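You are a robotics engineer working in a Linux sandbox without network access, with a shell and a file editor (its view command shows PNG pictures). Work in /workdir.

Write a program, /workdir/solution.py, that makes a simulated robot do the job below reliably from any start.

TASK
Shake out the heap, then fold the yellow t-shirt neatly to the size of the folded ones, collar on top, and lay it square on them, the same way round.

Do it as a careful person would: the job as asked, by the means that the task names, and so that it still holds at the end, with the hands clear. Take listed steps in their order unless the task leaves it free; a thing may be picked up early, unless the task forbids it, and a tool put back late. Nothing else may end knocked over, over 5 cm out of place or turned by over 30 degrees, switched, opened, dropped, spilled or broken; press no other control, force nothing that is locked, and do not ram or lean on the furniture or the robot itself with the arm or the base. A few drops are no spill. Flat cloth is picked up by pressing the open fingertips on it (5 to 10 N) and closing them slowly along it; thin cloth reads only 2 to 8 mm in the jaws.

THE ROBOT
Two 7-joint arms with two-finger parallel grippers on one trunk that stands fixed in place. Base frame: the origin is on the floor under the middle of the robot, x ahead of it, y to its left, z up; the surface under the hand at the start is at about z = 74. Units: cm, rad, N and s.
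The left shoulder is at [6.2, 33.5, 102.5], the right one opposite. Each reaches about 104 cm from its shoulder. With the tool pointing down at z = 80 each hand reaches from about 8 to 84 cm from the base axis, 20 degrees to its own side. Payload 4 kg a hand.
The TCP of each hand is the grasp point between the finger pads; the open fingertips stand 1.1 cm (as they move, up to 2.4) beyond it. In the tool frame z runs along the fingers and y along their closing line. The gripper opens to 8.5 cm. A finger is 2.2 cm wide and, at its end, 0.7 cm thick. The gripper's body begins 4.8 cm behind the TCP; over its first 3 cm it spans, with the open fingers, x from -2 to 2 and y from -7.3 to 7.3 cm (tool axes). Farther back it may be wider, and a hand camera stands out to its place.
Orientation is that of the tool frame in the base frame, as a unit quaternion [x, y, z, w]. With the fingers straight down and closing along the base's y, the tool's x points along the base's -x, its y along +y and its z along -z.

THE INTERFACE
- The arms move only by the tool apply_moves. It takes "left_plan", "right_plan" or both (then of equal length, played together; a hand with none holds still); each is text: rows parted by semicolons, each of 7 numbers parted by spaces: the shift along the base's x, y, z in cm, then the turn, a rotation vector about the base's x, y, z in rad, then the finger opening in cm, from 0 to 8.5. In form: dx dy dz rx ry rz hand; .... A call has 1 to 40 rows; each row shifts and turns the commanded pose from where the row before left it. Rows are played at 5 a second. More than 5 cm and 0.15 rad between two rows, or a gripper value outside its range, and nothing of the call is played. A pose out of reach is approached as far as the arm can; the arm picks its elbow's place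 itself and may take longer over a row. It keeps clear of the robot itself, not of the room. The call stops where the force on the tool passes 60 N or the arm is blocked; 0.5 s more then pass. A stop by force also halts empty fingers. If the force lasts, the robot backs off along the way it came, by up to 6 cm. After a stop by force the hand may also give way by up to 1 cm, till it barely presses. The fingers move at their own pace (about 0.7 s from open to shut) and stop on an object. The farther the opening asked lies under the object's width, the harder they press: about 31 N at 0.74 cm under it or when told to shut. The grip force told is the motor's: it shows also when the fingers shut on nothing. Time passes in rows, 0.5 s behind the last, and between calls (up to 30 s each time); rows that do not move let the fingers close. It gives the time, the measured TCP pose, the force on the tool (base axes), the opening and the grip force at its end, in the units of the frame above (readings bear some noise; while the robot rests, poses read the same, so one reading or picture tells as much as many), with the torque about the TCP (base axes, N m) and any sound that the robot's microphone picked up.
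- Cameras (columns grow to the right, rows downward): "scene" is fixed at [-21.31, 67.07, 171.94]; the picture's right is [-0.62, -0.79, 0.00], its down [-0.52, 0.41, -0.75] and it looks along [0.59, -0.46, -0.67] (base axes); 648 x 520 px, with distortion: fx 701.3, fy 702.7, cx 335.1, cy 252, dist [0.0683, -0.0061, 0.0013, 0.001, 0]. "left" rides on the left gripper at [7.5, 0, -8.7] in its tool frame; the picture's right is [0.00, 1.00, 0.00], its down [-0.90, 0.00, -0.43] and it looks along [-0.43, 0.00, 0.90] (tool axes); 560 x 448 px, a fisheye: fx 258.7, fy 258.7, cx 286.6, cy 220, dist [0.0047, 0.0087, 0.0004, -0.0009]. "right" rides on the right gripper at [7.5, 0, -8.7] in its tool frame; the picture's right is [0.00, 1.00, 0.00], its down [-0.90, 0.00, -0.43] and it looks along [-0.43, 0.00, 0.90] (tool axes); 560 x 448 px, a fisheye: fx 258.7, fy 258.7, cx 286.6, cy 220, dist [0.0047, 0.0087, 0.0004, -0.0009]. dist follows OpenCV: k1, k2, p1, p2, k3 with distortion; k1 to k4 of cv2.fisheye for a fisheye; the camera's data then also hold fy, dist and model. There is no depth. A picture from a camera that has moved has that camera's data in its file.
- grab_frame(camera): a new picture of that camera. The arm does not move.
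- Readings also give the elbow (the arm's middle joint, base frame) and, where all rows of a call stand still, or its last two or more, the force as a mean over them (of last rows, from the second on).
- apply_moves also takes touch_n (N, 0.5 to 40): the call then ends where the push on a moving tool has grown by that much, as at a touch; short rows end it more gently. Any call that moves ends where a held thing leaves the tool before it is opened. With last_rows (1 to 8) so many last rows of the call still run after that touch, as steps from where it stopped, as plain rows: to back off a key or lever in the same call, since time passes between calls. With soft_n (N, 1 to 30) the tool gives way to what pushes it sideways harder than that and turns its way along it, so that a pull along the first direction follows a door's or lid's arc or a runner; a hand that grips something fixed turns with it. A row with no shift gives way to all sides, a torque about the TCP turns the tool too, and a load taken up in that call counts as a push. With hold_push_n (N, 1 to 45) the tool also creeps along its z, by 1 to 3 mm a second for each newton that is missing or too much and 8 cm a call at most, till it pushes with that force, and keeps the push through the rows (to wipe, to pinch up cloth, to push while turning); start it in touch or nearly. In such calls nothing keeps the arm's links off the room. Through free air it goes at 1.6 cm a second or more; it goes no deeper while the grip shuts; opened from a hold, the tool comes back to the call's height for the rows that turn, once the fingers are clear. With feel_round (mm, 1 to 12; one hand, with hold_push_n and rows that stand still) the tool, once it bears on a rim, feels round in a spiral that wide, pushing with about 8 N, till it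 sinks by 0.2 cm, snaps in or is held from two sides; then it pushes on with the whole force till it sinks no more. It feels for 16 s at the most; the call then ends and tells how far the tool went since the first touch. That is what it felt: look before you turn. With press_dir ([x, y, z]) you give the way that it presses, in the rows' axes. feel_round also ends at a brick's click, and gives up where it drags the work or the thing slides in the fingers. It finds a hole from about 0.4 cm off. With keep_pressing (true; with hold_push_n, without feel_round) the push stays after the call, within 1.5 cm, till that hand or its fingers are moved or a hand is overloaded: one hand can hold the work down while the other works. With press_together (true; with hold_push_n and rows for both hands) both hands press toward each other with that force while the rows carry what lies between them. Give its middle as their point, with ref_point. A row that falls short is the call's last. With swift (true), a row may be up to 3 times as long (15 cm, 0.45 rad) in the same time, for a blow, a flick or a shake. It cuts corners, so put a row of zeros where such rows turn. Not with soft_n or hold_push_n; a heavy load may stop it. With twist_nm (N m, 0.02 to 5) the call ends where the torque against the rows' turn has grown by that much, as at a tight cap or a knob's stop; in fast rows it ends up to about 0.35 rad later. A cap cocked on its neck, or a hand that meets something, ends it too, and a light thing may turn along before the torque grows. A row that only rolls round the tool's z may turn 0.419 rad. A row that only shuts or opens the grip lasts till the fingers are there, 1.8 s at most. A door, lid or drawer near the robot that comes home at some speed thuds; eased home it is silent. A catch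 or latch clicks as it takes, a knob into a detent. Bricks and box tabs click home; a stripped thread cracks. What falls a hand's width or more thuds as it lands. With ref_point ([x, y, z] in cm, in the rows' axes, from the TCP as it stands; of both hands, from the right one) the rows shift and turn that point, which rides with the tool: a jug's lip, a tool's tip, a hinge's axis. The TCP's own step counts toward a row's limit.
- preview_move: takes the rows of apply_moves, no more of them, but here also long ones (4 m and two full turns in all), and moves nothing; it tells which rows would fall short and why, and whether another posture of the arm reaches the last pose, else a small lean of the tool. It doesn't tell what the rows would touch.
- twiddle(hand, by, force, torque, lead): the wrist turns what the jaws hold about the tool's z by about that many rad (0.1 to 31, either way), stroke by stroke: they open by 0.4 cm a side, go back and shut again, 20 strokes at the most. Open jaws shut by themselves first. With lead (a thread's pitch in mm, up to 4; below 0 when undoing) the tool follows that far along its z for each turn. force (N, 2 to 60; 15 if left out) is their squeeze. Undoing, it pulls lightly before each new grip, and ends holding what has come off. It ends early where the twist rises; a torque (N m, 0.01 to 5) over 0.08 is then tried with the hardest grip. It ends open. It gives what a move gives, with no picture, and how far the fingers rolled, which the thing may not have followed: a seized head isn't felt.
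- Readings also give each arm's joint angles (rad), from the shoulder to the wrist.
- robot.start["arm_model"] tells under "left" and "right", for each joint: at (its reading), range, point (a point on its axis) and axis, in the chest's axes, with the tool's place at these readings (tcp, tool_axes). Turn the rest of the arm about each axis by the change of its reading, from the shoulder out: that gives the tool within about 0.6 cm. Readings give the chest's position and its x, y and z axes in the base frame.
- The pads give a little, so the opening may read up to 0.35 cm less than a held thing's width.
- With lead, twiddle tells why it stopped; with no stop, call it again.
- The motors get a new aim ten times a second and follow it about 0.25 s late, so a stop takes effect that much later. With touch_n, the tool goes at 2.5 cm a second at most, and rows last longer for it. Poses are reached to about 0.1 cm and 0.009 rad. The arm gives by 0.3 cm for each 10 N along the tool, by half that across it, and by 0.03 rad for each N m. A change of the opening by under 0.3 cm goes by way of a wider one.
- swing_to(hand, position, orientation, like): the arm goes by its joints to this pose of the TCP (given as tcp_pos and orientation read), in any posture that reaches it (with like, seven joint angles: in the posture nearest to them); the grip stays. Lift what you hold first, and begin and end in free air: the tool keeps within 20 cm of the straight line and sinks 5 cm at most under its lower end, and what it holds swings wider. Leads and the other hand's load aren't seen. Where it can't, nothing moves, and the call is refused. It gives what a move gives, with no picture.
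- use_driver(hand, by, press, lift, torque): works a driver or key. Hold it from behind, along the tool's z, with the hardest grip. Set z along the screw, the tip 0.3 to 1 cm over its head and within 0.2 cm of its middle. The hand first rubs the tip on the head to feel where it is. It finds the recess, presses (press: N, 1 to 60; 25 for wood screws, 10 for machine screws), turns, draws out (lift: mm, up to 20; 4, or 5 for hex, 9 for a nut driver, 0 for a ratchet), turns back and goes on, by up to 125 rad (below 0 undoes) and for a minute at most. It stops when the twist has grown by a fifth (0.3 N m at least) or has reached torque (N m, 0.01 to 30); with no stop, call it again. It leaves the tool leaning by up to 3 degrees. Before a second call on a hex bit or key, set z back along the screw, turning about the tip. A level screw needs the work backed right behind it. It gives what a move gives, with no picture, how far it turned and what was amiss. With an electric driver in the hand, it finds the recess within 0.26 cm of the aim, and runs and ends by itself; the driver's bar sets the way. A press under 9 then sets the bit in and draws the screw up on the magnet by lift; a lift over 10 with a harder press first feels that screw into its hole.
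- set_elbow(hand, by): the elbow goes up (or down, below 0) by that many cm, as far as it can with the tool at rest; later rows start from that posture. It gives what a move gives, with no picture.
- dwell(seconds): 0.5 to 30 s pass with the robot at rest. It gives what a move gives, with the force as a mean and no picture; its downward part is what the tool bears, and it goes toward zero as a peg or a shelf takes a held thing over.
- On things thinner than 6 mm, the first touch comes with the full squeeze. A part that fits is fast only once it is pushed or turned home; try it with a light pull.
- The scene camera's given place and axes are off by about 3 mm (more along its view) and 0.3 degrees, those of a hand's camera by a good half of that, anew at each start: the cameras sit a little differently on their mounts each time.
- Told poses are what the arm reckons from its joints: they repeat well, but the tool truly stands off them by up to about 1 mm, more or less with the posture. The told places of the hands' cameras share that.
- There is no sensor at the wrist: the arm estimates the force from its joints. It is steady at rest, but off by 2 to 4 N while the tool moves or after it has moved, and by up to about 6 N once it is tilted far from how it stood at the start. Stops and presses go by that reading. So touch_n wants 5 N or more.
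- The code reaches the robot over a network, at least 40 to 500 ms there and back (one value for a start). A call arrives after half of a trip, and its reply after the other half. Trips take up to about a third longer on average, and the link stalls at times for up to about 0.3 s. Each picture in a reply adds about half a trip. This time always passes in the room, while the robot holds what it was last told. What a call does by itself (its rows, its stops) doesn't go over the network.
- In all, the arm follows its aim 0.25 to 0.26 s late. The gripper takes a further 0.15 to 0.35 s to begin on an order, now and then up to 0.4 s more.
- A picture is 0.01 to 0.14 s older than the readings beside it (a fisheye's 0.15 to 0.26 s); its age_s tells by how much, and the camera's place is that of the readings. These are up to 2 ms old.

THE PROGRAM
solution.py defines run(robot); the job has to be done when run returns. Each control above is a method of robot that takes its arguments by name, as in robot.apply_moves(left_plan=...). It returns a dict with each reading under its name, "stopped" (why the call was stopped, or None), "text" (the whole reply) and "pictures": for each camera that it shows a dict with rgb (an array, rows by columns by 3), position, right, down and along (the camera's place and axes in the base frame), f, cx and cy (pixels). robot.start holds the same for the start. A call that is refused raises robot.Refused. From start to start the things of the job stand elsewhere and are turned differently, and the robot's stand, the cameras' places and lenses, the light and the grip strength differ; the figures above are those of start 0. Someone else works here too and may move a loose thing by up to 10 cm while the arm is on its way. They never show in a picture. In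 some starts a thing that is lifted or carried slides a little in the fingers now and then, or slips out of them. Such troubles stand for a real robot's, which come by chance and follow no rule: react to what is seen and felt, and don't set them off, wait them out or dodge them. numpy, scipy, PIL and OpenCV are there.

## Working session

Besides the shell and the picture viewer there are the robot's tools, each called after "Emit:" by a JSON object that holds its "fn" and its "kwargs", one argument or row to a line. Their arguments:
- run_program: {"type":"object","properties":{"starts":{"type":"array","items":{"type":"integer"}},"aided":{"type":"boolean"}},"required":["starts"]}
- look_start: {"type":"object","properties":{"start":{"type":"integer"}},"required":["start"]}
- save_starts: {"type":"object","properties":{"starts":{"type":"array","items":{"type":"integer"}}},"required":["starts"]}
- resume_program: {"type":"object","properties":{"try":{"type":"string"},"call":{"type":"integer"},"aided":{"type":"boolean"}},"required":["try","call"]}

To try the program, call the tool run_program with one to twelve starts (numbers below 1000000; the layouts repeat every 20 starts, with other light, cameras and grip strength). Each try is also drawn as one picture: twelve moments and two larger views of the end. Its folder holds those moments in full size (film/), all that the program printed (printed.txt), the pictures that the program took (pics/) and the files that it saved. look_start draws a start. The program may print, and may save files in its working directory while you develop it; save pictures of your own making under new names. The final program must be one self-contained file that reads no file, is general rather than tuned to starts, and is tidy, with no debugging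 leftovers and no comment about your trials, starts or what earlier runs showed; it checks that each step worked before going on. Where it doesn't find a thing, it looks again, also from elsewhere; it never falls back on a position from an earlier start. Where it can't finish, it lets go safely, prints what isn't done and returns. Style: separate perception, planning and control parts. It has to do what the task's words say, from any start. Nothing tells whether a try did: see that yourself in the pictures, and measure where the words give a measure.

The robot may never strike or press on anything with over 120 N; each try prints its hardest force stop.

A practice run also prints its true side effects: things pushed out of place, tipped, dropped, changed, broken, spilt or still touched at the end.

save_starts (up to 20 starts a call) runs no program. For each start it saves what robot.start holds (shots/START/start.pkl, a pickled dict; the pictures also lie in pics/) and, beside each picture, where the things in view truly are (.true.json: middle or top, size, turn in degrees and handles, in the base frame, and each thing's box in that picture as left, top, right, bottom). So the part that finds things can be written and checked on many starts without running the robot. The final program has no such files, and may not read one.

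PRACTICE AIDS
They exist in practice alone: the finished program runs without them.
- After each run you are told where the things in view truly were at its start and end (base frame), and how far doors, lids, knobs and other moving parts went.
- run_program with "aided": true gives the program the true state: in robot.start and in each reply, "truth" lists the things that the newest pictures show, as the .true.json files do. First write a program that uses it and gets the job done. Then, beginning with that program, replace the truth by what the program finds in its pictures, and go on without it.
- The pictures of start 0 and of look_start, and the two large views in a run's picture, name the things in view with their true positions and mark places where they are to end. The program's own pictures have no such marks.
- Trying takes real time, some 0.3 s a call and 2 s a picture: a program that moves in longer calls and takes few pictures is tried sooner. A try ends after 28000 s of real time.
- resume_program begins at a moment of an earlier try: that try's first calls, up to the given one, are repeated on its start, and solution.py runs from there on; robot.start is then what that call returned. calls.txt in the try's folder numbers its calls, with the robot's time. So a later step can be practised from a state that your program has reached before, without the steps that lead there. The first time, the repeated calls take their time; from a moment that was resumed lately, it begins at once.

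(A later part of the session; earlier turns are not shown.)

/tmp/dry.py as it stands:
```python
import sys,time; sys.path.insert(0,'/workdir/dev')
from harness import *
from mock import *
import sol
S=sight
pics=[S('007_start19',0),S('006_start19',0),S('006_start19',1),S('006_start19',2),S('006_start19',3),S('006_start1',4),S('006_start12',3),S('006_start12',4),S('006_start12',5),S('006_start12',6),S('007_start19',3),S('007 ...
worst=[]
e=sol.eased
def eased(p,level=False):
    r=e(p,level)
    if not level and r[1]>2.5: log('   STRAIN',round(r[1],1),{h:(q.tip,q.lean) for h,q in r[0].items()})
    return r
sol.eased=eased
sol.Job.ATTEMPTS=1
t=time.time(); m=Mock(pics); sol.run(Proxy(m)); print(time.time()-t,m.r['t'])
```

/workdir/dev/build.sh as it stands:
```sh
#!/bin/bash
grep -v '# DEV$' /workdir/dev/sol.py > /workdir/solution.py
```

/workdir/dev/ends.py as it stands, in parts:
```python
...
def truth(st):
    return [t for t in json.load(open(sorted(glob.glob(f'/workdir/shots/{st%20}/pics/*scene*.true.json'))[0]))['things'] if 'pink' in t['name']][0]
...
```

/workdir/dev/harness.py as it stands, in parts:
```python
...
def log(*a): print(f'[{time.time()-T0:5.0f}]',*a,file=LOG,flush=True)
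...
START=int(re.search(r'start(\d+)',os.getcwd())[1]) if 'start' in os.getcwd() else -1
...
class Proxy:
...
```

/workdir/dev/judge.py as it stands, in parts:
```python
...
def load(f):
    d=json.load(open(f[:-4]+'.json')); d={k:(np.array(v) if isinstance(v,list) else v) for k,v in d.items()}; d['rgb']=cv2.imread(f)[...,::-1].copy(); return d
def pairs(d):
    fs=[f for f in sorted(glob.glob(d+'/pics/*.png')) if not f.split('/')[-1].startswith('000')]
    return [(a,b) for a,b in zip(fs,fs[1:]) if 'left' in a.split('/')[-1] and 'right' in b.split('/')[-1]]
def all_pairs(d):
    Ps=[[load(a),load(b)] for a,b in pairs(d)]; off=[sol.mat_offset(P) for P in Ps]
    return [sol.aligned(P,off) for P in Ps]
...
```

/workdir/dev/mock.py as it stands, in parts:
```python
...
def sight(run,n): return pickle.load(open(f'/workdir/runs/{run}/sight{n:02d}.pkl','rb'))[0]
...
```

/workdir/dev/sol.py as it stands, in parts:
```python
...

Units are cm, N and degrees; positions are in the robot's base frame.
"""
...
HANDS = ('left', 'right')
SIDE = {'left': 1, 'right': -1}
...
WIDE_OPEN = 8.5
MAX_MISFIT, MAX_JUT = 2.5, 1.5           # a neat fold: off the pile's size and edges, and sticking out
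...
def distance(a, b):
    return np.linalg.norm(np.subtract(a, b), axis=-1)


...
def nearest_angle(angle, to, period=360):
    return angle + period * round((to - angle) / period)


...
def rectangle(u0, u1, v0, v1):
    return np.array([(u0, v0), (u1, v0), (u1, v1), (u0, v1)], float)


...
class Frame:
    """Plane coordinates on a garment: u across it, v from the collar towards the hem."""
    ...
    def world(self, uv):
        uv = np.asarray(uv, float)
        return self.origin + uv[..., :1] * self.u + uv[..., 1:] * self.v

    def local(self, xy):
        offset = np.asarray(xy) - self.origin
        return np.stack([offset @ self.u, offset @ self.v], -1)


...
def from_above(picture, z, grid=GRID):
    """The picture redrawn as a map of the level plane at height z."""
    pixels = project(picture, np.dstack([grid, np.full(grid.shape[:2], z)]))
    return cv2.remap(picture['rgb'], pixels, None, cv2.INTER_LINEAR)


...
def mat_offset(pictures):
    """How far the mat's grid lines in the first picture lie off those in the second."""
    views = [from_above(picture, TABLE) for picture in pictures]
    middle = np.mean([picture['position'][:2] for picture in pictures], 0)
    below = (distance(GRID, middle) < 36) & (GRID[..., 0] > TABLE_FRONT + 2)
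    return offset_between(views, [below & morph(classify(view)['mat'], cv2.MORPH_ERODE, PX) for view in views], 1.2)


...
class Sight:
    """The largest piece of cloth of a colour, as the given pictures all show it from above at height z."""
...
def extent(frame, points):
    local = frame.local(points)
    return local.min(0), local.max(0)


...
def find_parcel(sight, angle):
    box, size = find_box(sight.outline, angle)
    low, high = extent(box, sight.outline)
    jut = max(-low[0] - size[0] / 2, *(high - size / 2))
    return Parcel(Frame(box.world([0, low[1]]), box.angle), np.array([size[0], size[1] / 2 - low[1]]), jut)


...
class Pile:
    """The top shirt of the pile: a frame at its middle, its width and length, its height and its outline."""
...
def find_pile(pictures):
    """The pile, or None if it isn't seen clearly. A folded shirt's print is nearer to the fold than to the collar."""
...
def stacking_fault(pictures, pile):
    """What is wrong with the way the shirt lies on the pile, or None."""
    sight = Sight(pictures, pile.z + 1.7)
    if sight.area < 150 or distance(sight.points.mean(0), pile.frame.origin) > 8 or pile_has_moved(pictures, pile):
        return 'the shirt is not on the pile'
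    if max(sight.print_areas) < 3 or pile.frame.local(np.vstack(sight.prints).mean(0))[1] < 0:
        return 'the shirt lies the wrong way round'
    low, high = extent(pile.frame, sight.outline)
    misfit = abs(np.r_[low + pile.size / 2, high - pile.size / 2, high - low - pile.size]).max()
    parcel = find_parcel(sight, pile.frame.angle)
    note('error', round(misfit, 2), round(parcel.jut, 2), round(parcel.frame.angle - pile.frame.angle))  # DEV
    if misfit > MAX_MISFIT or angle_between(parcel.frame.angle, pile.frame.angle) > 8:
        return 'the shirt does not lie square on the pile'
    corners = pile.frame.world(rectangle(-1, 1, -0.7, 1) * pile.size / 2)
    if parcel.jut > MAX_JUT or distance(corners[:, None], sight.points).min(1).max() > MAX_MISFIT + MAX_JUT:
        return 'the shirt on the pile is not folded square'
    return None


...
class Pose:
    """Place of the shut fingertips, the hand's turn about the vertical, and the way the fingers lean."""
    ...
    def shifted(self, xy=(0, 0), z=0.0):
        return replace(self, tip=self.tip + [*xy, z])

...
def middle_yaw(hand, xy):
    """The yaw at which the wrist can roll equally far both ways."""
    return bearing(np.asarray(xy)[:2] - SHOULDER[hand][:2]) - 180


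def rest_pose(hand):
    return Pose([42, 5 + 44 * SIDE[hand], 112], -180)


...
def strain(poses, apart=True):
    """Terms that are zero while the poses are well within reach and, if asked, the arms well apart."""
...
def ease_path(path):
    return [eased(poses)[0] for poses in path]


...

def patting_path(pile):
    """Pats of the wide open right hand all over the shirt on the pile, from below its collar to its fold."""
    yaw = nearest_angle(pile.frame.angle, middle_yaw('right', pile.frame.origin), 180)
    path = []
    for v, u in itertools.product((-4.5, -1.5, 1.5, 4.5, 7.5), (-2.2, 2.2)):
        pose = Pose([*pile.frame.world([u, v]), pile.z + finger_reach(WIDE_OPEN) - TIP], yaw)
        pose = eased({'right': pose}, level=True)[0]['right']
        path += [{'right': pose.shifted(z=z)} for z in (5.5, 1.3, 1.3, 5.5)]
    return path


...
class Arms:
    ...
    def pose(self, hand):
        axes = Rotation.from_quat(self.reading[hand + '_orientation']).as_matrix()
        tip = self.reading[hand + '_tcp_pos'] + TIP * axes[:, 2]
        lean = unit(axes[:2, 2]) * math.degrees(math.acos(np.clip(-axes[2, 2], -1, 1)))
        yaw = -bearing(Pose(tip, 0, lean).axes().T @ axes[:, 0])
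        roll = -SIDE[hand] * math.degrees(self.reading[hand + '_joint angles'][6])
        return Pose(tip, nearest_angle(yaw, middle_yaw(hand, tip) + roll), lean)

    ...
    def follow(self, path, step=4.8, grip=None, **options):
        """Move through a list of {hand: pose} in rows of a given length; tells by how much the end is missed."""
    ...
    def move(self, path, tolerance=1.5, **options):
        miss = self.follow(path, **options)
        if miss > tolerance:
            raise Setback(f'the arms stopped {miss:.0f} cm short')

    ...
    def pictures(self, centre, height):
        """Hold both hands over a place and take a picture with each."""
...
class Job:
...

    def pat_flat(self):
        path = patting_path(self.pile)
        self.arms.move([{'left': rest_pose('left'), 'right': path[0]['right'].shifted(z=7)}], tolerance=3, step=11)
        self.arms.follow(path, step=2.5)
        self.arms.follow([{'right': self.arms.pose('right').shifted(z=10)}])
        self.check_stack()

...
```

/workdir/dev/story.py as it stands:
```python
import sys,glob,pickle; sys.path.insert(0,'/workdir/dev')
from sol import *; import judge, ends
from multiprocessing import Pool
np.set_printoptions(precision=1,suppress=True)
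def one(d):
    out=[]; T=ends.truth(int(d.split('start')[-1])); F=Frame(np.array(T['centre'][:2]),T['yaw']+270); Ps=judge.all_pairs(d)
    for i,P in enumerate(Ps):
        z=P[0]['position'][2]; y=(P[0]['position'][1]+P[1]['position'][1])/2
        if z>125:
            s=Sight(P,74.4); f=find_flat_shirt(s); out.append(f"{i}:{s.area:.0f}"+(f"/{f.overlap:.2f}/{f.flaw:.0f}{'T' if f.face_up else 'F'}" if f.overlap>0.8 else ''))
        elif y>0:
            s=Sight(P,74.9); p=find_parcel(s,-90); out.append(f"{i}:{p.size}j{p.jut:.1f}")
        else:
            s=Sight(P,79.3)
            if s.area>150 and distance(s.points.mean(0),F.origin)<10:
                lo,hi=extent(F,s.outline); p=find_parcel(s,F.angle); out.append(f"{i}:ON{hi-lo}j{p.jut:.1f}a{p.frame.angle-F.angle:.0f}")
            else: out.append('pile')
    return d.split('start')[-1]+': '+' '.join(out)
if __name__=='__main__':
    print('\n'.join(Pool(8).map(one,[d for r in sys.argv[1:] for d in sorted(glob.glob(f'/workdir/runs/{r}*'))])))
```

```bash
cd /workdir; python3 - <<'EOF'
p='dev/sol.py'; s=open(p).read()
old=s[s.index("    if max(sight.print_areas) < 3 or pile.frame.local"):s.index("    low, high = extent(pile.frame, sight.outline)\n    misfit")]
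new='''    if max(sight.print_areas) < 3:
        return 'the shirt does not lie face up'
    across, along = pile.frame.local(np.vstack(sight.prints).mean(0)) - pile.frame.local(sight.points.mean(0))
    if along < 0 or abs(across) > MAX_MISFIT:
        return 'the collar is not in its place'
'''
s=s.replace(old,new); open(p,'w').write(s)
EOF
bash dev/build.sh; cat dev/build.sh; cd /tmp/dry_start1 && python3 /tmp/dry.py 2>&1 | tail -3; cd /workdir; cat > /tmp/sf.py <<'EOF'
import sys,glob; sys.path.insert(0,'/workdir/dev')
from sol import *; import judge
from multiprocessing import Pool
def one(d):
    Ps=judge.all_pairs(d); pile=find_pile(Ps[-3]); s=Sight(Ps[-1],pile.z+1.7)
    return d[-3:],stacking_fault(Ps[-1],pile),(pile.frame.local(np.vstack(s.prints).mean(0))-pile.frame.local(s.points.mean(0))).round(1)
for r in Pool(8).map(one,sorted(glob.glob('/workdir/runs/043_*'))): print(*r)
EOF
python3 /tmp/sf.py; diff dev/final_043.py solution.py | grep -c '^[<>]'; awk 'length>120' solution.py
```

```text
#!/bin/bash
grep -v '# DEV$' /workdir/dev/sol.py > /workdir/solution.py
The shirt is not folded on the pile: a fold came out untidy.
6.938882827758789 231.8000000000001
400 None [1.3 6.3]
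401 None [0.3 6.4]
402 None [0.4 6.1]
403 None [0.4 6.7]
404 None [-1.2  5.6]
405 None [-0.3  6.1]
406 None [-0.4  6.5]
407 None [-1.1  5.8]
408 None [1.  6.4]
409 None [-0.6  5.9]
410 None [0.2 5.9]
411 None [1.  5.2]
60
```

Emit:
{"fn": "run_program", "kwargs": {
  "starts": [422,425,427,430,431,434,412,413,415,416,417,418]
}}

```text
start 422: the program ran to its end; ended at 293 s after 149 calls; force stops 0; side effects: none; picture: runs/048_start422/film.png
truly, at the start (base frame, cm): yellow t-shirt middle [45.2, 14.6, 77.4], its own corners (two of the hem, then the upper outer ends) [[54.8, 17.7, 74.3], [45.6, 18.1, 74.1], [38.3, 21.8, 74.4], [48.6, 5.1, 74.1]], the middle of its top edge [35.7, 10.6, 75.1], 23% lying open; folded pink t-shirt middle [45.8, -26.7, 77.0], turned -59.0 degrees; folded blue t-shirt middle [45.8, -26.0, 75.0], turned -62.0 degrees
truly, at the end (base frame, cm): yellow t-shirt middle [45.5, -26.2, 79.1], its own corners (two of the hem, then the upper outer ends) [[48.4, -15.2, 78.9], [55.6, -26.5, 78.5], [49.0, -23.3, 78.5], [45.1, -18.3, 79.4]], the middle of its top edge [54.7, -21.5, 77.9], 31% lying open; folded pink t-shirt middle [45.8, -26.7, 77.0], turned -59.0 degrees
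The shirt lies folded on the pile.

start 425: the program ran to its end; ended at 309 s after 137 calls; force stops 0; side effects: none; picture: runs/048_start425/film.png
truly, at the start (base frame, cm): yellow t-shirt middle [45.2, 14.6, 77.4], its own corners (two of the hem, then the upper outer ends) [[54.8, 17.7, 74.3], [45.6, 18.1, 74.1], [38.3, 21.8, 74.4], [48.6, 5.1, 74.1]], the middle of its top edge [35.7, 10.6, 75.1], 23% lying open; folded pink t-shirt middle [45.2, -25.6, 77.0], turned -113.0 degrees; folded blue t-shirt middle [45.5, -25.4, 75.0], turned -116.0 degrees
truly, at the end (base frame, cm): yellow t-shirt middle [45.2, -25.3, 79.2], its own corners (two of the hem, then the upper outer ends) [[56.4, -21.7, 78.2], [51.7, -33.8, 78.6], [49.5, -26.9, 78.6], [48.6, -20.8, 79.7]], the middle of its top edge [54.0, -30.3, 78.3], 30% lying open; folded pink t-shirt middle [45.2, -25.6, 77.0], turned -113.0 degrees; folded blue t-shirt middle [45.5, -25.4, 75.0], turned -116.0 degrees
The shirt lies folded on the pile.

start 427: the program ran to its end; ended at 195 s after 96 calls; force stops 0; side effects: none; picture: runs/048_start427/film.png
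truly, at the start (base frame, cm): yellow t-shirt middle [44.2, 14.8, 77.1], its own corners (two of the hem, then the upper outer ends) [[50.1, 15.0, 74.2], [49.3, 10.1, 74.1], [45.1, 5.3, 74.1], [41.7, 17.1, 74.1]], the middle of its top edge [46.0, 10.8, 77.6], 20% lying open; folded pink t-shirt middle [43.3, -29.5, 77.0], turned -69.0 degrees; folded blue t-shirt middle [43.6, -28.4, 75.0], turned -72.0 degrees
truly, at the end (base frame, cm): yellow t-shirt middle [42.1, -29.5, 79.2], its own corners (two of the hem, then the upper outer ends) [[48.6, -21.7, 78.9], [53.2, -33.1, 78.7], [44.4, -31.1, 79.2], [41.6, -24.5, 79.3]], the middle of its top edge [51.6, -26.2, 78.2], 30% lying open; folded pink t-shirt middle [43.3, -29.5, 77.0], turned -69.0 degrees; folded blue t-shirt middle [43.6, -28.4, 75.0], turned -72.0 degrees
The shirt lies folded on the pile.

start 430: the program ran to its end; ended at 286 s after 135 calls; force stops 0; side effects: none; picture: runs/048_start430/film.png
truly, at the start (base frame, cm): yellow t-shirt middle [45.2, 14.6, 77.4], its own corners (two of the hem, then the upper outer ends) [[54.8, 17.7, 74.3], [45.6, 18.1, 74.1], [38.3, 21.8, 74.4], [48.6, 5.1, 74.1]], the middle of its top edge [35.7, 10.6, 75.1], 23% lying open; folded pink t-shirt middle [43.9, -23.6, 77.0], turned -53.0 degrees; folded blue t-shirt middle [43.8, -23.4, 75.0], turned -55.0 degrees
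truly, at the end (base frame, cm): yellow t-shirt middle [43.5, -24.0, 79.2], its own corners (two of the hem, then the upper outer ends) [[45.6, -13.5, 78.7], [54.2, -21.1, 79.4], [46.6, -21.7, 80.0], [42.8, -20.9, 79.0]], the middle of its top edge [52.1, -19.3, 78.5], 29% lying open; folded pink t-shirt middle [43.9, -23.6, 77.0], turned -53.0 degrees; folded blue t-shirt middle [43.8, -23.4, 75.0], turned -55.0 degrees
The shirt lies folded on the pile.

start 431: the program ran to its end; ended at 958 s after 422 calls; force stops 0; side effects: none; picture: runs/048_start431/film.png
truly, at the start (base frame, cm): yellow t-shirt middle [44.2, 14.8, 77.1], its own corners (two of the hem, then the upper outer ends) [[50.1, 15.0, 74.2], [49.3, 10.1, 74.1], [45.1, 5.3, 74.1], [41.7, 17.1, 74.1]], the middle of its top edge [45.9, 10.8, 77.6], 20% lying open; folded pink t-shirt middle [44.4, -25.9, 77.0], turned -72.0 degrees; folded blue t-shirt middle [44.7, -24.9, 75.0], turned -74.0 degrees
truly, at the end (base frame, cm): yellow t-shirt middle [44.6, -25.3, 79.2], its own corners (two of the hem, then the upper outer ends) [[46.9, -16.7, 79.1], [53.3, -28.5, 78.7], [51.7, -25.6, 79.5], [47.8, -21.9, 79.3]], the middle of its top edge [54.4, -22.1, 77.1], 31% lying open; folded pink t-shirt middle [44.4, -25.9, 77.0], turned -72.0 degrees; folded blue t-shirt middle [44.7, -24.9, 75.0], turned -74.0 degrees
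The shirt lies folded on the pile.

start 434: the program ran to its end; ended at 309 s after 135 calls; force stops 0; side effects: none; picture: runs/048_start434/film.png
truly, at the start (base frame, cm): yellow t-shirt middle [45.2, 14.6, 77.4], its own corners (two of the hem, then the upper outer ends) [[54.8, 17.7, 74.3], [45.6, 18.1, 74.1], [38.3, 21.8, 74.4], [48.6, 5.1, 74.1]], the middle of its top edge [35.7, 10.6, 75.1], 23% lying open; folded pink t-shirt middle [46.4, -27.8, 77.0], turned -67.0 degrees; folded blue t-shirt middle [46.6, -26.7, 75.0], turned -70.0 degrees
truly, at the end (base frame, cm): yellow t-shirt middle [46.6, -28.1, 79.2], its own corners (two of the hem, then the upper outer ends) [[52.1, -18.7, 78.9], [57.6, -30.8, 78.8], [50.6, -25.3, 78.6], [44.5, -25.4, 79.2]], the middle of its top edge [56.0, -24.1, 78.0], 31% lying open; folded pink t-shirt middle [46.3, -27.8, 77.0], turned -67.0 degrees; folded blue t-shirt middle [46.6, -26.7, 75.0], turned -70.0 degrees
The shirt lies folded on the pile.

start 412: the program ran to its end; ended at 260 s after 125 calls; force stops 0; side effects: none; picture: runs/048_start412/film.png
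truly, at the start (base frame, cm): yellow t-shirt middle [44.8, 12.4, 77.4], its own corners (two of the hem, then the upper outer ends) [[35.2, 9.3, 74.3], [44.4, 8.9, 74.1], [51.7, 5.2, 74.4], [41.4, 21.9, 74.1]], the middle of its top edge [54.3, 16.4, 75.1], 23% lying open; folded pink t-shirt middle [44.1, -29.1, 77.0], turned -105.0 degrees; folded blue t-shirt middle [44.5, -28.8, 75.0], turned -108.0 degrees
truly, at the end (base frame, cm): yellow t-shirt middle [43.5, -28.5, 79.2], its own corners (two of the hem, then the upper outer ends) [[54.2, -25.2, 78.8], [50.5, -37.5, 78.6], [42.1, -32.1, 79.0], [49.8, -25.0, 79.1]], the middle of its top edge [53.0, -31.4, 78.2], 29% lying open; folded pink t-shirt middle [44.1, -29.1, 77.0], turned -105.0 degrees; folded blue t-shirt middle [44.5, -28.8, 75.0], turned -108.0 degrees
The shirt lies folded on the pile.

start 413: the program ran to its end; ended at 562 s after 283 calls; force stops 0; side effects: none; picture: runs/048_start413/film.png
truly, at the start (base frame, cm): yellow t-shirt middle [45.8, 12.2, 77.1], its own corners (two of the hem, then the upper outer ends) [[39.9, 12.0, 74.2], [40.7, 16.9, 74.1], [44.8, 21.8, 74.1], [48.3, 9.9, 74.1]], the middle of its top edge [44.0, 16.3, 77.6], 20% lying open; folded pink t-shirt middle [39.6, -24.8, 77.0], turned -106.0 degrees; folded blue t-shirt middle [40.0, -24.5, 75.0], turned -108.0 degrees
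truly, at the end (base frame, cm): yellow t-shirt middle [38.0, -23.6, 79.3], its own corners (two of the hem, then the upper outer ends) [[47.3, -19.3, 78.8], [47.3, -29.5, 79.2], [43.0, -25.2, 79.5], [41.5, -19.7, 79.4]], the middle of its top edge [47.5, -25.7, 78.4], 27% lying open; folded pink t-shirt middle [39.6, -24.8, 77.0], turned -106.0 degrees; folded blue t-shirt middle [40.0, -24.5, 75.0], turned -108.0 degrees
The shirt lies folded on the pile.

start 415: the program ran to its end; ended at 328 s after 165 calls; force stops 0; side effects: none; picture: runs/048_start415/film.png
truly, at the start (base frame, cm): yellow t-shirt middle [45.8, 12.2, 77.1], its own corners (two of the hem, then the upper outer ends) [[39.9, 12.0, 74.2], [40.7, 16.9, 74.1], [44.9, 21.7, 74.1], [48.3, 9.9, 74.1]], the middle of its top edge [44.0, 16.2, 77.6], 20% lying open; folded pink t-shirt middle [40.5, -24.7, 77.0], turned -120.0 degrees; folded blue t-shirt middle [40.7, -24.3, 75.0], turned -123.0 degrees
truly, at the end (base frame, cm): yellow t-shirt middle [39.6, -24.3, 79.2], its own corners (two of the hem, then the upper outer ends) [[48.5, -26.2, 78.9], [45.0, -34.8, 78.8], [39.5, -28.1, 78.9], [44.4, -21.5, 79.4]], the middle of its top edge [48.0, -29.8, 78.5], 27% lying open; folded pink t-shirt middle [40.5, -24.7, 77.0], turned -120.0 degrees; folded blue t-shirt middle [40.7, -24.3, 75.0], turned -123.0 degrees
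The shirt lies folded on the pile.

start 416: the program ran to its end; ended at 224 s after 94 calls; force stops 0; side effects: none; picture: runs/048_start416/film.png
truly, at the start (base frame, cm): yellow t-shirt middle [44.2, 14.8, 77.1], its own corners (two of the hem, then the upper outer ends) [[50.1, 15.0, 74.2], [49.3, 10.1, 74.1], [45.1, 5.3, 74.1], [41.7, 17.1, 74.1]], the middle of its top edge [46.0, 10.8, 77.6], 20% lying open; folded pink t-shirt middle [45.0, -28.8, 77.0], turned -107.0 degrees; folded blue t-shirt middle [45.3, -28.5, 75.0], turned -109.0 degrees
truly, at the end (base frame, cm): yellow t-shirt middle [44.5, -28.6, 79.2], its own corners (two of the hem, then the upper outer ends) [[54.7, -25.1, 78.5], [50.8, -39.3, 79.3], [45.6, -29.4, 78.5], [45.1, -26.4, 79.4]], the middle of its top edge [54.2, -31.8, 78.2], 31% lying open; folded pink t-shirt middle [45.0, -28.8, 77.0], turned -107.0 degrees; folded blue t-shirt middle [45.3, -28.5, 75.0], turned -109.0 degrees
The shirt lies folded on the pile.

start 417: the program ran to its end; ended at 257 s after 135 calls; force stops 0; side effects: none; picture: runs/048_start417/film.png
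truly, at the start (base frame, cm): yellow t-shirt middle [45.1, 14.6, 77.4], its own corners (two of the hem, then the upper outer ends) [[54.8, 17.8, 74.3], [45.6, 18.1, 74.1], [38.3, 21.8, 74.4], [48.6, 5.1, 74.1]], the middle of its top edge [35.7, 10.6, 75.1], 23% lying open; folded pink t-shirt middle [46.2, -21.9, 77.0], turned -63.0 degrees; folded blue t-shirt middle [46.3, -21.1, 75.0], turned -65.0 degrees
truly, at the end (base frame, cm): yellow t-shirt middle [44.7, -22.5, 79.2], its own corners (two of the hem, then the upper outer ends) [[50.4, -14.9, 78.8], [55.2, -20.8, 78.3], [49.9, -19.7, 79.6], [42.5, -22.0, 79.0]], the middle of its top edge [53.2, -17.3, 78.4], 28% lying open; folded pink t-shirt middle [46.2, -21.9, 77.0], turned -63.0 degrees; folded blue t-shirt middle [46.3, -21.1, 75.0], turned -65.0 degrees
The shirt lies folded on the pile.

start 418: the program ran to its end; ended at 471 s after 235 calls; force stops 0; side effects: none; picture: runs/048_start418/film.png
truly, at the start (base frame, cm): yellow t-shirt middle [44.2, 14.8, 77.1], its own corners (two of the hem, then the upper outer ends) [[50.1, 15.0, 74.2], [49.3, 10.1, 74.1], [45.1, 5.3, 74.1], [41.7, 17.1, 74.1]], the middle of its top edge [45.9, 10.8, 77.6], 20% lying open; folded pink t-shirt middle [46.2, -22.0, 77.0], turned -71.0 degrees; folded blue t-shirt middle [46.4, -21.0, 75.0], turned -73.0 degrees
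truly, at the end (base frame, cm): yellow t-shirt middle [46.2, -22.5, 79.2], its own corners (two of the hem, then the upper outer ends) [[52.5, -13.1, 78.8], [55.5, -24.8, 79.0], [49.5, -26.4, 79.1], [47.8, -16.6, 79.1]], the middle of its top edge [56.2, -20.2, 78.2], 29% lying open; folded pink t-shirt middle [46.2, -22.0, 77.0], turned -71.0 degrees; folded blue t-shirt middle [46.4, -21.0, 75.0], turned -73.0 degrees
The shirt lies folded on the pile.
```

```bash
cd /workdir; cp solution.py dev/final_048.py; python3 dev/story.py 048; python3 dev/judge.py 048
```

```text
412: pile 1:269 2:410 3:663 4:711 5:856 6:1149/0.95/0F 7:[16.  38.7]j0.6 8:[16.8 19.4]j0.2 pile 10:ON[19.  20.7]j1.0a-1 11:ON[19.  20.9]j0.8a-0
413: pile 1:223 2:334 3:829 4:778 5:824 6:1095/0.95/0F 7:[14.2 38.5]j2.3 8:585 9:566 10:912/0.81/77T 11:1073/0.90/0T 12:1088/0.91/7T 13:1062/0.88/12F 14:1081/0.93/7F 15:1077/0.93/7F 16:1121/0.94/0F 17:1088/0.92/10F 18:1095/0.95/3F 19:[15.8 38.4]j0.4 20:[16.1 19.3]j0.5 pile 22:ON[17.9 21.7]j1.0a6 23:ON[18.1 21.4]j0.9a4
415: pile 1:229 2:328 3:983 4:786 5:788 6:403 7:728 8:858 9:1138/0.96/0F 10:[15.5 38.8]j0.5 11:[15.6 19.3]j0.4 pile 13:ON[17.3 20.3]j1.1a-2 14:ON[17.7 20.6]j0.8a-2
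416: pile 1:242 2:404 3:896 4:1125/0.95/0F 5:[17.2 38.8]j0.4 6:[17.6 19.4]j0.4 pile 8:ON[20.2 21. ]j1.3a3 9:ON[20.5 21.1]j1.6a2
417: pile 1:270 2:560 3:692 4:869 5:1135/0.96/0T 6:1059/0.90/10F 7:1089/0.95/0F 8:[15.8 38.3]j0.3 9:[16.6 18.9]j0.5 pile 11:ON[18.4 20.7]j1.2a4 12:ON[18.6 20.7]j0.9a3
418: pile 1:245 2:455 3:911 4:1124/0.96/0F 5:[16.4 38.6]j0.5 6:[16.8 19. ]j0.5 pile 8:ON[18.9 20.9]j1.4a1 9:361 10:341 11:310 12:502 13:702 14:875 15:1128/0.95/0T 16:1037/0.88/16F 17:1148/0.96/0F 18:[16.  38.4]j0.4 19:[16.4 19.3]j0.3 pile 21:ON[18.7 20.9]j1.1a-4 22:ON[18.5 20.9]j1.2a-4
422: pile 1:267 2:444 3:731 4:885 5:846 6:1148/0.96/0T 7:1035/0.85/29F 8:1178/0.94/0F 9:[16.4 38.8]j0.4 10:[16.9 19.2]j0.3 pile 12:ON[19.8 20.9]j1.1a-4 13:ON[19.7 21.1]j0.8a0
425: pile 1:269 2:557 3:717 4:856 5:1143/0.95/0T 6:1014/0.87/19F 7:1110/0.97/0F 8:[16.7 38.8]j0.9 9:[17.4 19.7]j0.3 pile 11:ON[20.3 20.2]j1.5a-3 12:ON[20.5 20.6]j1.2a-1
427: pile 1:239 2:464 3:924 4:1148/0.96/0F 5:[16.5 38.5]j0.3 6:[17.2 19.2]j0.2 pile 8:ON[18.8 20.5]j1.0a-0 9:ON[18.6 20.9]j0.6a0
430: pile 1:266 2:525 3:730 4:861 5:1148/0.95/0T 6:1063/0.89/10F 7:1118/0.95/0F 8:[16.  38.4]j0.9 9:[16.1 19. ]j0.2 pile 11:ON[18.4 20.5]j1.0a4 12:ON[18.8 20.8]j1.1a4
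431: pile 1:241 2:350 3:282 4:479 5:645 6:719 7:553 8:548 9:639 10:714 11:501 12:415 13:415 14:394 15:494 16:582 17:828 18:660 19:444 20:679 21:856 22:784 23:455 24:928 25:1080/0.95/0T 26:1054/0.89/8F 27:1046/0.93/1F 28:[16.5 38.2]j0.4 29:[17.2 19. ]j0.4 pile 31:ON[18.3 21.4]j0.5a-2 32:ON[18.7 21.3]j0.5a-2
434: pile 1:268 2:572 3:732 4:883 5:1140/0.95/0T 6:1044/0.86/21F 7:1161/0.95/0F 8:[17.  38.8]j0.3 9:[17.4 19.6]j0.2 pile 11:ON[19.5 21.2]j0.9a-2 12:ON[19.4 21.5]j0.9a-1
412 looks 12 ext [19.  20.9] box [17.6 20.6] edge_off 0.7 jut 0.8 ang -0 top [79.4 80.4 80.8]
413 looks 24 ext [18.1 21.4] box [16.4 20. ] edge_off 1.3 jut 0.9 ang 4 top [79.2 80.5 80.9]
415 looks 15 ext [17.7 20.6] box [16.2 20.3] edge_off 0.8 jut 0.8 ang -2 top [79.9 80.5 80.8]
416 looks 10 ext [20.5 21.1] box [18.3 20.6] edge_off 1.5 jut 1.6 ang 2 top [79.5 80.5 80.9]
417 looks 13 ext [18.6 20.7] box [17.4 20.1] edge_off 1.0 jut 0.9 ang 3 top [79.  80.3 80.7]
418 looks 23 ext [18.5 20.9] box [17.  20.6] edge_off 1.3 jut 1.2 ang -4 top [79.2 79.9 80.3]
422 looks 14 ext [19.7 21.1] box [18.3 20.8] edge_off 1.3 jut 0.8 ang 0 top [79.5 80.3 80.5]
425 looks 13 ext [20.5 20.6] box [18.4 20.3] edge_off 1.3 jut 1.2 ang -1 top [79.7 80.2 80.9]
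427 looks 10 ext [18.6 20.9] box [17.6 20.6] edge_off 0.7 jut 0.6 ang 0 top [79.3 80.3 80.6]
430 looks 13 ext [18.8 20.8] box [17.2 20.6] edge_off 0.8 jut 1.1 ang 4 top [79.5 80.4 80.8]
431 looks 33 ext [18.7 21.3] box [17.7 21.2] edge_off 1.8 jut 0.5 ang -2 top [79.5 80.3 81. ]
434 looks 13 ext [19.4 21.5] box [17.8 21.2] edge_off 1.7 jut 0.9 ang -1 top [80.2 80.7 81. ]
```

View /tmp/a.png

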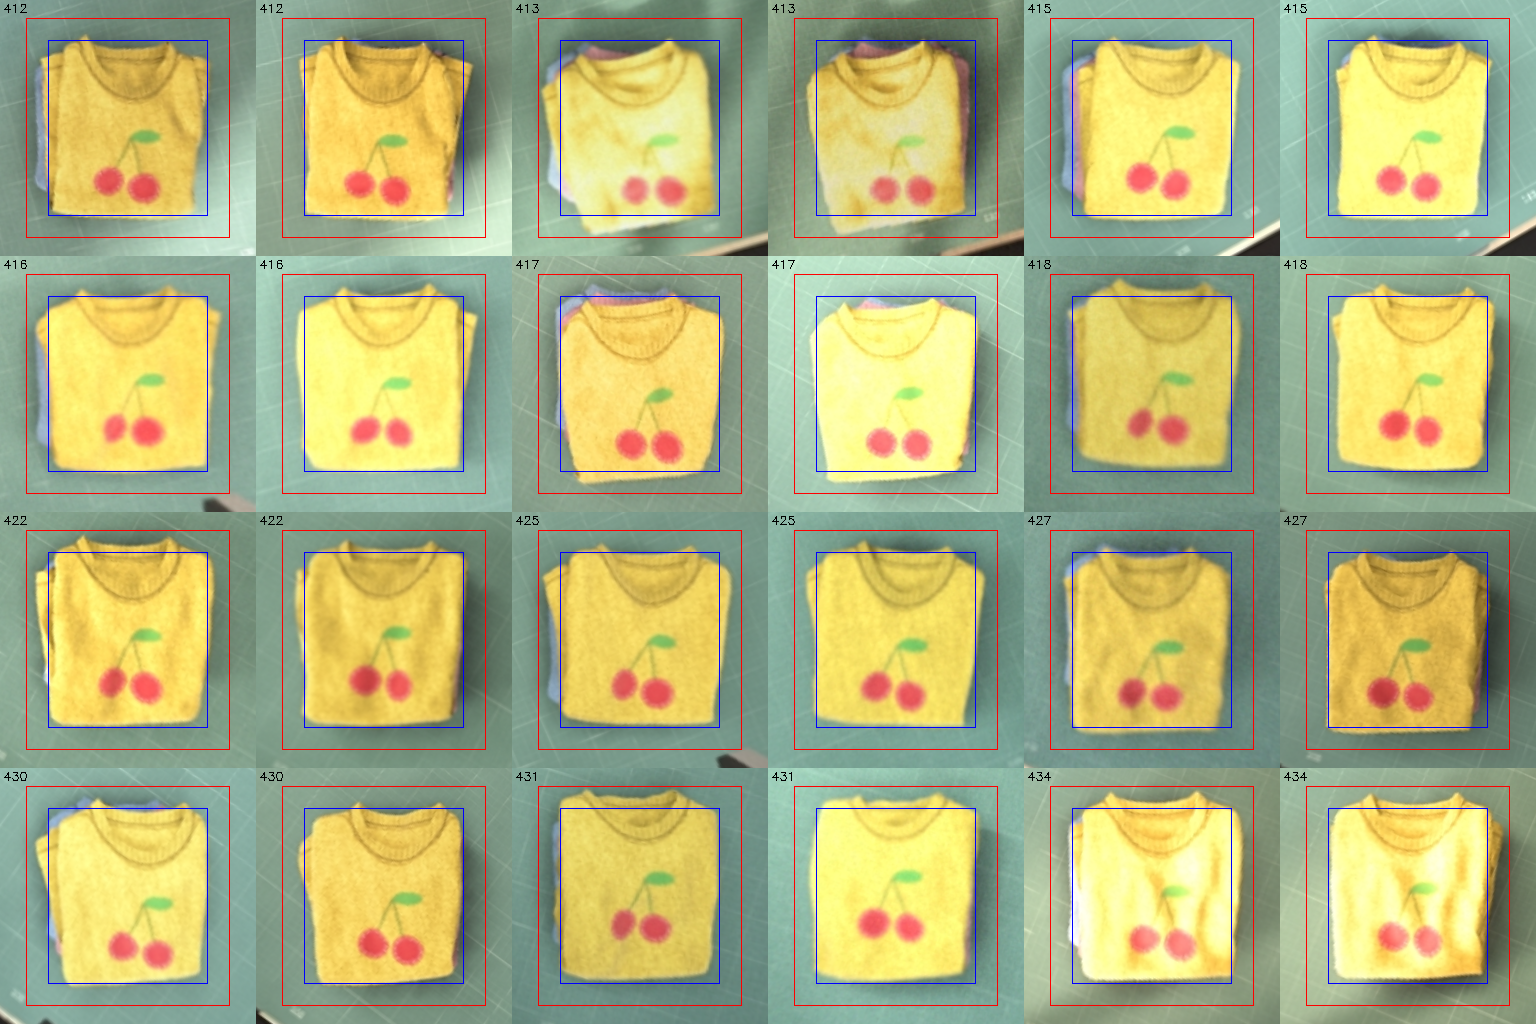

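```bash
cd /workdir; tail -3 runs/048_start416/calls.txt; tail -8 runs/048_start430/calls.txt;  cat > solution.py <<'EOF'
import sys; sys.path.insert(0,'/workdir/dev')
from harness import *
import judge
from sol import *
def run(robot):
    job=sol.Job(Proxy(robot)); A=job.arms; d=f'/workdir/runs/048_start{START}'
    Ps=judge.all_pairs(d); job.pile=pile=find_pile(Ps[-3])
    A.camera_offsets=[mat_offset([judge.load(a),judge.load(b)]) for a,b in judge.pairs(d)[-5:]]
    yaw=nearest_angle(pile.frame.angle, middle_yaw('right', pile.frame.origin), 180)
    for inner,z,vs in ((8.3,0.3,(-7.3,-4.3)),(7.5,0.3,(-4.5,-7.3))):
        path=[]
        for s in (1,-1):
            at=lambda u,v,h:{'right':Pose([*pile.frame.world([s*u,v]),pile.z+h],yaw)}
            path.append(at(13,vs[0],7))
            for v in vs: path+=[at(13,v,z),at(inner+0.7,v,z),at(13,v,z)]
            path.append(at(13,vs[-1],7))
        path=ease_path(path)
        A.move([{'left': rest_pose('left'), 'right': path[0]['right'].shifted(z=7)}], tolerance=3, step=11,grip=0)
        A.follow(path,step=1.5)
        A.follow([{'right': A.pose('right').shifted(z=10)}])
        log(stacking_fault(A.pictures(pile.frame.origin+[0,4],36),pile))
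EOF
cat > dev/seq.py <<'EOF'
"""before (last look of a full try) and the looks of a resumed try, in the pile's true frame"""
import sys,glob; sys.path.insert(0,'/workdir/dev')
from sol import *; import judge, ends
np.set_printoptions(precision=1,suppress=True)
def tile(P,F,name):
    s=Sight(P,79.0); p=find_parcel(s,F.angle); lo,hi=extent(F,s.outline); n=250;k=n/27; uv=(np.mgrid[:n,:n][::-1].transpose(1,2,0)-n/2)/k
    a,b=(from_above(q,79.0,F.world(uv))[...,::-1] for q in P); v=np.hstack([a[:,:n//2],b[:,n//2:]])
    cv2.polylines(v,[(rectangle(-9,9,-9.95,9.95)*k+n/2).astype('i4')],True,(255,0,0))
    cv2.putText(v,f'{name} j{p.jut:.1f} {hi-lo}',(3,12),0,.42,(0,0,0),1); return v
rows=[]
for a in sys.argv[1:]:
    base,d=a.split(':'); d=glob.glob(f'/workdir/runs/{d}*')[0]; st=int(d.split('start')[-1]); T=ends.truth(st); F=Frame(np.array(T['centre'][:2]),T['yaw']+270)
    B=judge.all_pairs(f'/workdir/runs/{base}_start{st}')[-1]
    Ps=[P for P in judge.all_pairs(d) if P[0]['position'][2]<125 and P[0]['position'][1]+P[1]['position'][1]<0 and distance(Sight(P,79).points.mean(0),F.origin)<8]
    rows+=[tile(B,F,f'{st} old')]+[tile(P,F,i) for i,P in enumerate(Ps)]
while len(rows)>6 and len(rows)%6: rows.append(rows[0]*0)
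cv2.imwrite('/tmp/a.png',np.vstack([np.hstack(rows[i:i+6]) for i in range(0,len(rows),6)]))
EOF
```

```text
92 222.2 s apply_moves
93 222.8 s grab_frame
94 223.5 s grab_frame
128 261.6 s grab_frame
129 264.4 s apply_moves
130 273.1 s apply_moves
131 280.9 s apply_moves
132 282.2 s apply_moves
133 285.4 s apply_moves
134 285.6 s grab_frame
135 286.0 s grab_frame
```

Emit:
{"fn": "resume_program", "kwargs": {
  "try": "048_start416",
  "call": 92
}}

```text
start 416: the program ran to its end; ended at 278 s after 14 calls; force stops 0; side effects: none; picture: runs/049_start416/film.png
truly, at the start (base frame, cm): yellow t-shirt middle [44.2, 14.8, 77.1], its own corners (two of the hem, then the upper outer ends) [[50.1, 15.0, 74.2], [49.3, 10.1, 74.1], [45.1, 5.3, 74.1], [41.7, 17.1, 74.1]], the middle of its top edge [46.0, 10.8, 77.6], 20% lying open; folded pink t-shirt middle [45.0, -28.8, 77.0], turned -107.0 degrees; folded blue t-shirt middle [45.3, -28.5, 75.0], turned -109.0 degrees
truly, at the end (base frame, cm): yellow t-shirt middle [43.9, -29.0, 79.2], its own corners (two of the hem, then the upper outer ends) [[54.3, -26.3, 78.6], [49.9, -38.5, 79.3], [44.9, -29.8, 78.5], [44.5, -26.8, 79.4]], the middle of its top edge [53.4, -32.7, 78.2], 30% lying open; folded pink t-shirt middle [44.4, -29.1, 77.0], turned -108.0 degrees; folded blue t-shirt middle [45.2, -28.5, 75.0], turned -109.0 degrees
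```

```bash
cd /workdir; python3 dev/seq.py 048:049; grep -E ">>>|None|STOP" runs/049*/log.txt | cut -c1-200
```

```text
[  697] >>> error 1.23 0.84 1
[  697] None
[  740] >>> error 1.03 0.63 -2
[  740] None
```

View /tmp/a.png

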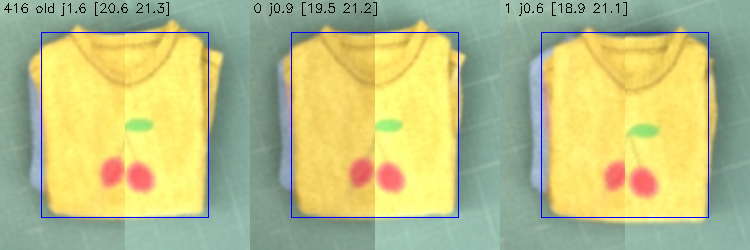

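```bash
cd /workdir; python3 - <<'EOF'
p='dev/sol.py'; s=open(p).read()
s=s.replace('''def patting_path(pile):''','''def squaring_path(pile):
    """The shut fingers of both hands push the shirt's sides in from outside, just above the pile."""
    yaws = {hand: nearest_angle(pile.frame.angle, middle_yaw(hand, pile.frame.origin), 180) for hand in HANDS}
    to_left, half = np.sign(pile.frame.u[1]), pile.size[0] / 2

    def beside(u, v, z):
        return {hand: Pose([*pile.frame.world([s * to_left * (half + u), v]), pile.z + z], yaws[hand])
                for hand, s in SIDE.items()}

    path = [beside(4.5, 6, 14)]
    for v, u in ((6, 0), (-4.5, -0.5), (-7.3, -0.5)):
        path += [beside(4.5, v, 0.6), beside(u, v, 0.6), beside(u, v, 0.6), beside(4.5, v, 0.6)]
    return ease_path(path + [beside(4.5, -7.3, 10)])


def patting_path(pile):''')
s=s.replace('''    def pat_flat(self):''','''    def square_up(self):
        path = squaring_path(self.pile)
        self.arms.move(path[:1], tolerance=3, step=11, grip=0)
        self.arms.follow(path[1:], step=2.0)

    def pat_flat(self):''')
s=s.replace("'right': path[0]['right'].shifted(z=7)}], tolerance=3, step=11)","'right': path[0]['right'].shifted(z=7)}], tolerance=3, step=11,\n                       grip=WIDE_OPEN)")
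open(p,'w').write(s)
EOF
cat > /tmp/sq.py <<'EOF'
import sys; sys.path.insert(0,'/workdir/dev')
from sol import *; import ends
np.set_printoptions(precision=0,suppress=True,linewidth=200)
for st in (10,2,14,7,8,15,6,12):
    T=ends.truth(st); F=Frame(np.array(T['centre'][:2]),T['yaw']+270-360); P=squaring_path(Pile(F,np.array([18,19.9]),77.6,None))
    print(st,T['yaw'],F.origin,[ (round(P[i][h].yaw),P[i][h].lean) for i in (2,10) for h in HANDS], 'strain %.2f'%max(np.linalg.norm(strain(p)) for p in P))
EOF
python3 /tmp/sq.py
cat > solution.py <<'EOF'
import sys; sys.path.insert(0,'/workdir/dev')
from harness import *
import judge
from sol import *
def run(robot):
    job=sol.Job(Proxy(robot)); A=job.arms; d=f'/workdir/runs/048_start{START}'
    Ps=judge.all_pairs(d); job.pile=pile=find_pile(Ps[-3])
    A.camera_offsets=[mat_offset([judge.load(a),judge.load(b)]) for a,b in judge.pairs(d)[-5:]]
    job.square_up()
    log(stacking_fault(A.pictures(pile.frame.origin+[0,4],36),pile))
    try: job.pat_flat()
    except Setback as s: log('>>>',s)
EOF
```

```text
10 -53.0 [ 44. -24.] [(-323, array([ 1., -2.])), (-143, array([-1.,  2.])), (-323, array([ 1., -3.])), (-143, array([-1.,  2.]))] strain 0.02
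2 -59.0 [ 46. -27.] [(-149, array([ 1., -2.])), (-149, array([-1.,  2.])), (-149, array([ 1., -3.])), (-149, array([-1.,  2.]))] strain 0.02
14 -67.0 [ 46. -28.] [(-157, array([ 0., -2.])), (-157, array([-0.,  1.])), (-157, array([ 0., -2.])), (-157, array([-0.,  2.]))] strain 0.02
7 -69.0 [ 43. -30.] [(-159, array([ 0., -1.])), (-159, array([-0.,  1.])), (-159, array([ 0., -2.])), (-159, array([-0.,  2.]))] strain 0.02
8 -93.0 [ 45. -29.] [(-183, array([-0., -1.])), (-183, array([0., 1.])), (-183, array([ 4., -5.])), (-183, array([0., 0.]))] strain 0.04
15 -120.0 [ 40. -25.] [(-210, array([-1., -3.])), (-210, array([-7.,  2.])), (-210, array([ 3., -4.])), (-210, array([0., 1.]))] strain 0.07
6 -116.0 [ 42. -29.] [(-206, array([-0., -2.])), (-206, array([-4.,  2.])), (-206, array([ 6., -8.])), (-206, array([0., 0.]))] strain 0.05
12 -105.0 [ 44. -29.] [(-195, array([-0., -1.])), (-195, array([0., 1.])), (-195, array([ 6., -8.])), (-195, array([0., 0.]))] strain 0.05
```

Emit:
{"fn": "resume_program", "kwargs": {
  "try": "048_start416",
  "call": 92
}}

```text
start 416: the program ran to its end; ended at 269 s after 13 calls; force stops 0; side effects: none; picture: runs/050_start416/film.png
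truly, at the start (base frame, cm): yellow t-shirt middle [44.2, 14.8, 77.1], its own corners (two of the hem, then the upper outer ends) [[50.1, 15.0, 74.2], [49.3, 10.1, 74.1], [45.1, 5.3, 74.1], [41.7, 17.1, 74.1]], the middle of its top edge [46.0, 10.8, 77.6], 20% lying open; folded pink t-shirt middle [45.0, -28.8, 77.0], turned -107.0 degrees; folded blue t-shirt middle [45.3, -28.5, 75.0], turned -109.0 degrees
truly, at the end (base frame, cm): yellow t-shirt middle [44.5, -28.5, 79.2], its own corners (two of the hem, then the upper outer ends) [[54.8, -25.4, 78.6], [50.9, -37.8, 79.4], [45.5, -29.3, 78.5], [45.1, -26.0, 79.3]], the middle of its top edge [54.1, -31.8, 78.2], 30% lying open; folded pink t-shirt middle [45.0, -28.8, 77.0], turned -107.0 degrees; folded blue t-shirt middle [45.3, -28.5, 75.0], turned -109.0 degrees
```

Emit:
{"fn": "resume_program", "kwargs": {
  "try": "048_start430",
  "call": 126
}}

```text
start 430: the program ran to its end; ended at 306 s after 13 calls; force stops 0; side effects: none; picture: runs/051_start430/film.png
truly, at the start (base frame, cm): yellow t-shirt middle [45.2, 14.6, 77.4], its own corners (two of the hem, then the upper outer ends) [[54.8, 17.7, 74.3], [45.6, 18.1, 74.1], [38.3, 21.8, 74.4], [48.6, 5.1, 74.1]], the middle of its top edge [35.7, 10.6, 75.1], 23% lying open; folded pink t-shirt middle [43.9, -23.6, 77.0], turned -53.0 degrees; folded blue t-shirt middle [43.8, -23.4, 75.0], turned -55.0 degrees
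truly, at the end (base frame, cm): yellow t-shirt middle [43.6, -24.4, 79.2], its own corners (two of the hem, then the upper outer ends) [[46.2, -14.2, 78.7], [54.0, -21.5, 79.4], [46.7, -22.3, 80.1], [43.0, -21.4, 79.0]], the middle of its top edge [52.3, -19.7, 78.7], 29% lying open; folded pink t-shirt middle [44.0, -24.0, 77.0], turned -54.0 degrees; folded blue t-shirt middle [43.8, -23.4, 75.0], turned -56.0 degrees
```

```bash
cd /workdir; python3 dev/seq.py 048:050 048:051; grep -hE ">>>|None|STOP|square_up" runs/05[01]*/log.txt | cut -c1-220
```

```text
[    6] #1 t=227.1 square_up l:[ 42.9 -14.3  91.7] y-196 ln[0 0] F[-1  2  0] o0.0 g28 e[ 29  13 131] q0.7,0.8,-0.4,-0.8 r:[ 35.5 -40.1  91.8] y-196 ln[0 0] F[-1  1  0] o0.0 g26 e[ 10 -47 142] q-1.2,0.4,-1.3,-0.5 
[   23] #2 t=236.1 square_up l:[ 55.7 -17.7  85.9] y-196 ln[ 6 -7] F[ 2 -1 -2] o0.0 g28 e[ 35  12 125] q0.7,1.0,-0.4,-0.7 r:[ 48.2 -43.9  86. ] y-196 ln[0 0] F[0 0 0] o0.0 g26 e[ 23 -53 135] q-0.8,0.7,-0.9,-0.6 
[   25] #3 t=237.4 square_up l:[ 55.8 -17.8  87.7] y-196 ln[ 7 -7] F[ 0  1 -3] o0.0 g29 e[ 34  12 125] q0.7,1.0,-0.4,-0.7 r:[ 48.2 -43.9  87.9] y-196 ln[0 0] F[-1  1 -1] o0.0 g26 e[ 22 -53 136] q-0.9,0.7,-1.0,-0.6 
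[   30] >>> error 1.15 0.54 1
[   30] None
[   84] >>> error 1.07 0.77 1
[  768] #1 t=266.2 square_up l:[ 31.  -16.3  91.4] y-324 ln[0 0] F[0 1 1] o0.0 g24 e[ 31  15 131] q0.7,0.8,-1.0,1.0 r:[ 46.9 -37.8  91.5] y-144 ln[0 0] F[1 0 0] o0.0 g31 e[ 20 -38 142] q-0.3,0.4,-0.3,0.6 
[  790] #2 t=275.0 square_up l:[41.9 -8.4 85.7] y-324 ln[0 0] F[ 1  0 -1] o0.0 g24 e[ 37  21 129] q0.4,0.9,-1.0,1.1 r:[ 57.6 -30.1  85.7] y-144 ln[0 0] F[ 1  0 -1] o0.0 g31 e[ 31 -35 136] q-0.1,0.7,-0.2,0.5 
[  791] #3 t=275.9 square_up l:[41.8 -8.4 87.5] y-324 ln[0 0] F[ 0  0 -1] o0.0 g24 e[ 36  22 129] q0.4,0.9,-1.0,1.1 r:[ 57.5 -30.   87.5] y-144 ln[0 0] F[ 0 -1 -1] o0.0 g31 e[ 31 -35 137] q-0.1,0.6,-0.2,0.5 
[  796] >>> error 0.74 1.14 0
[  796] None
[  854] >>> error 1.04 1.09 4
```

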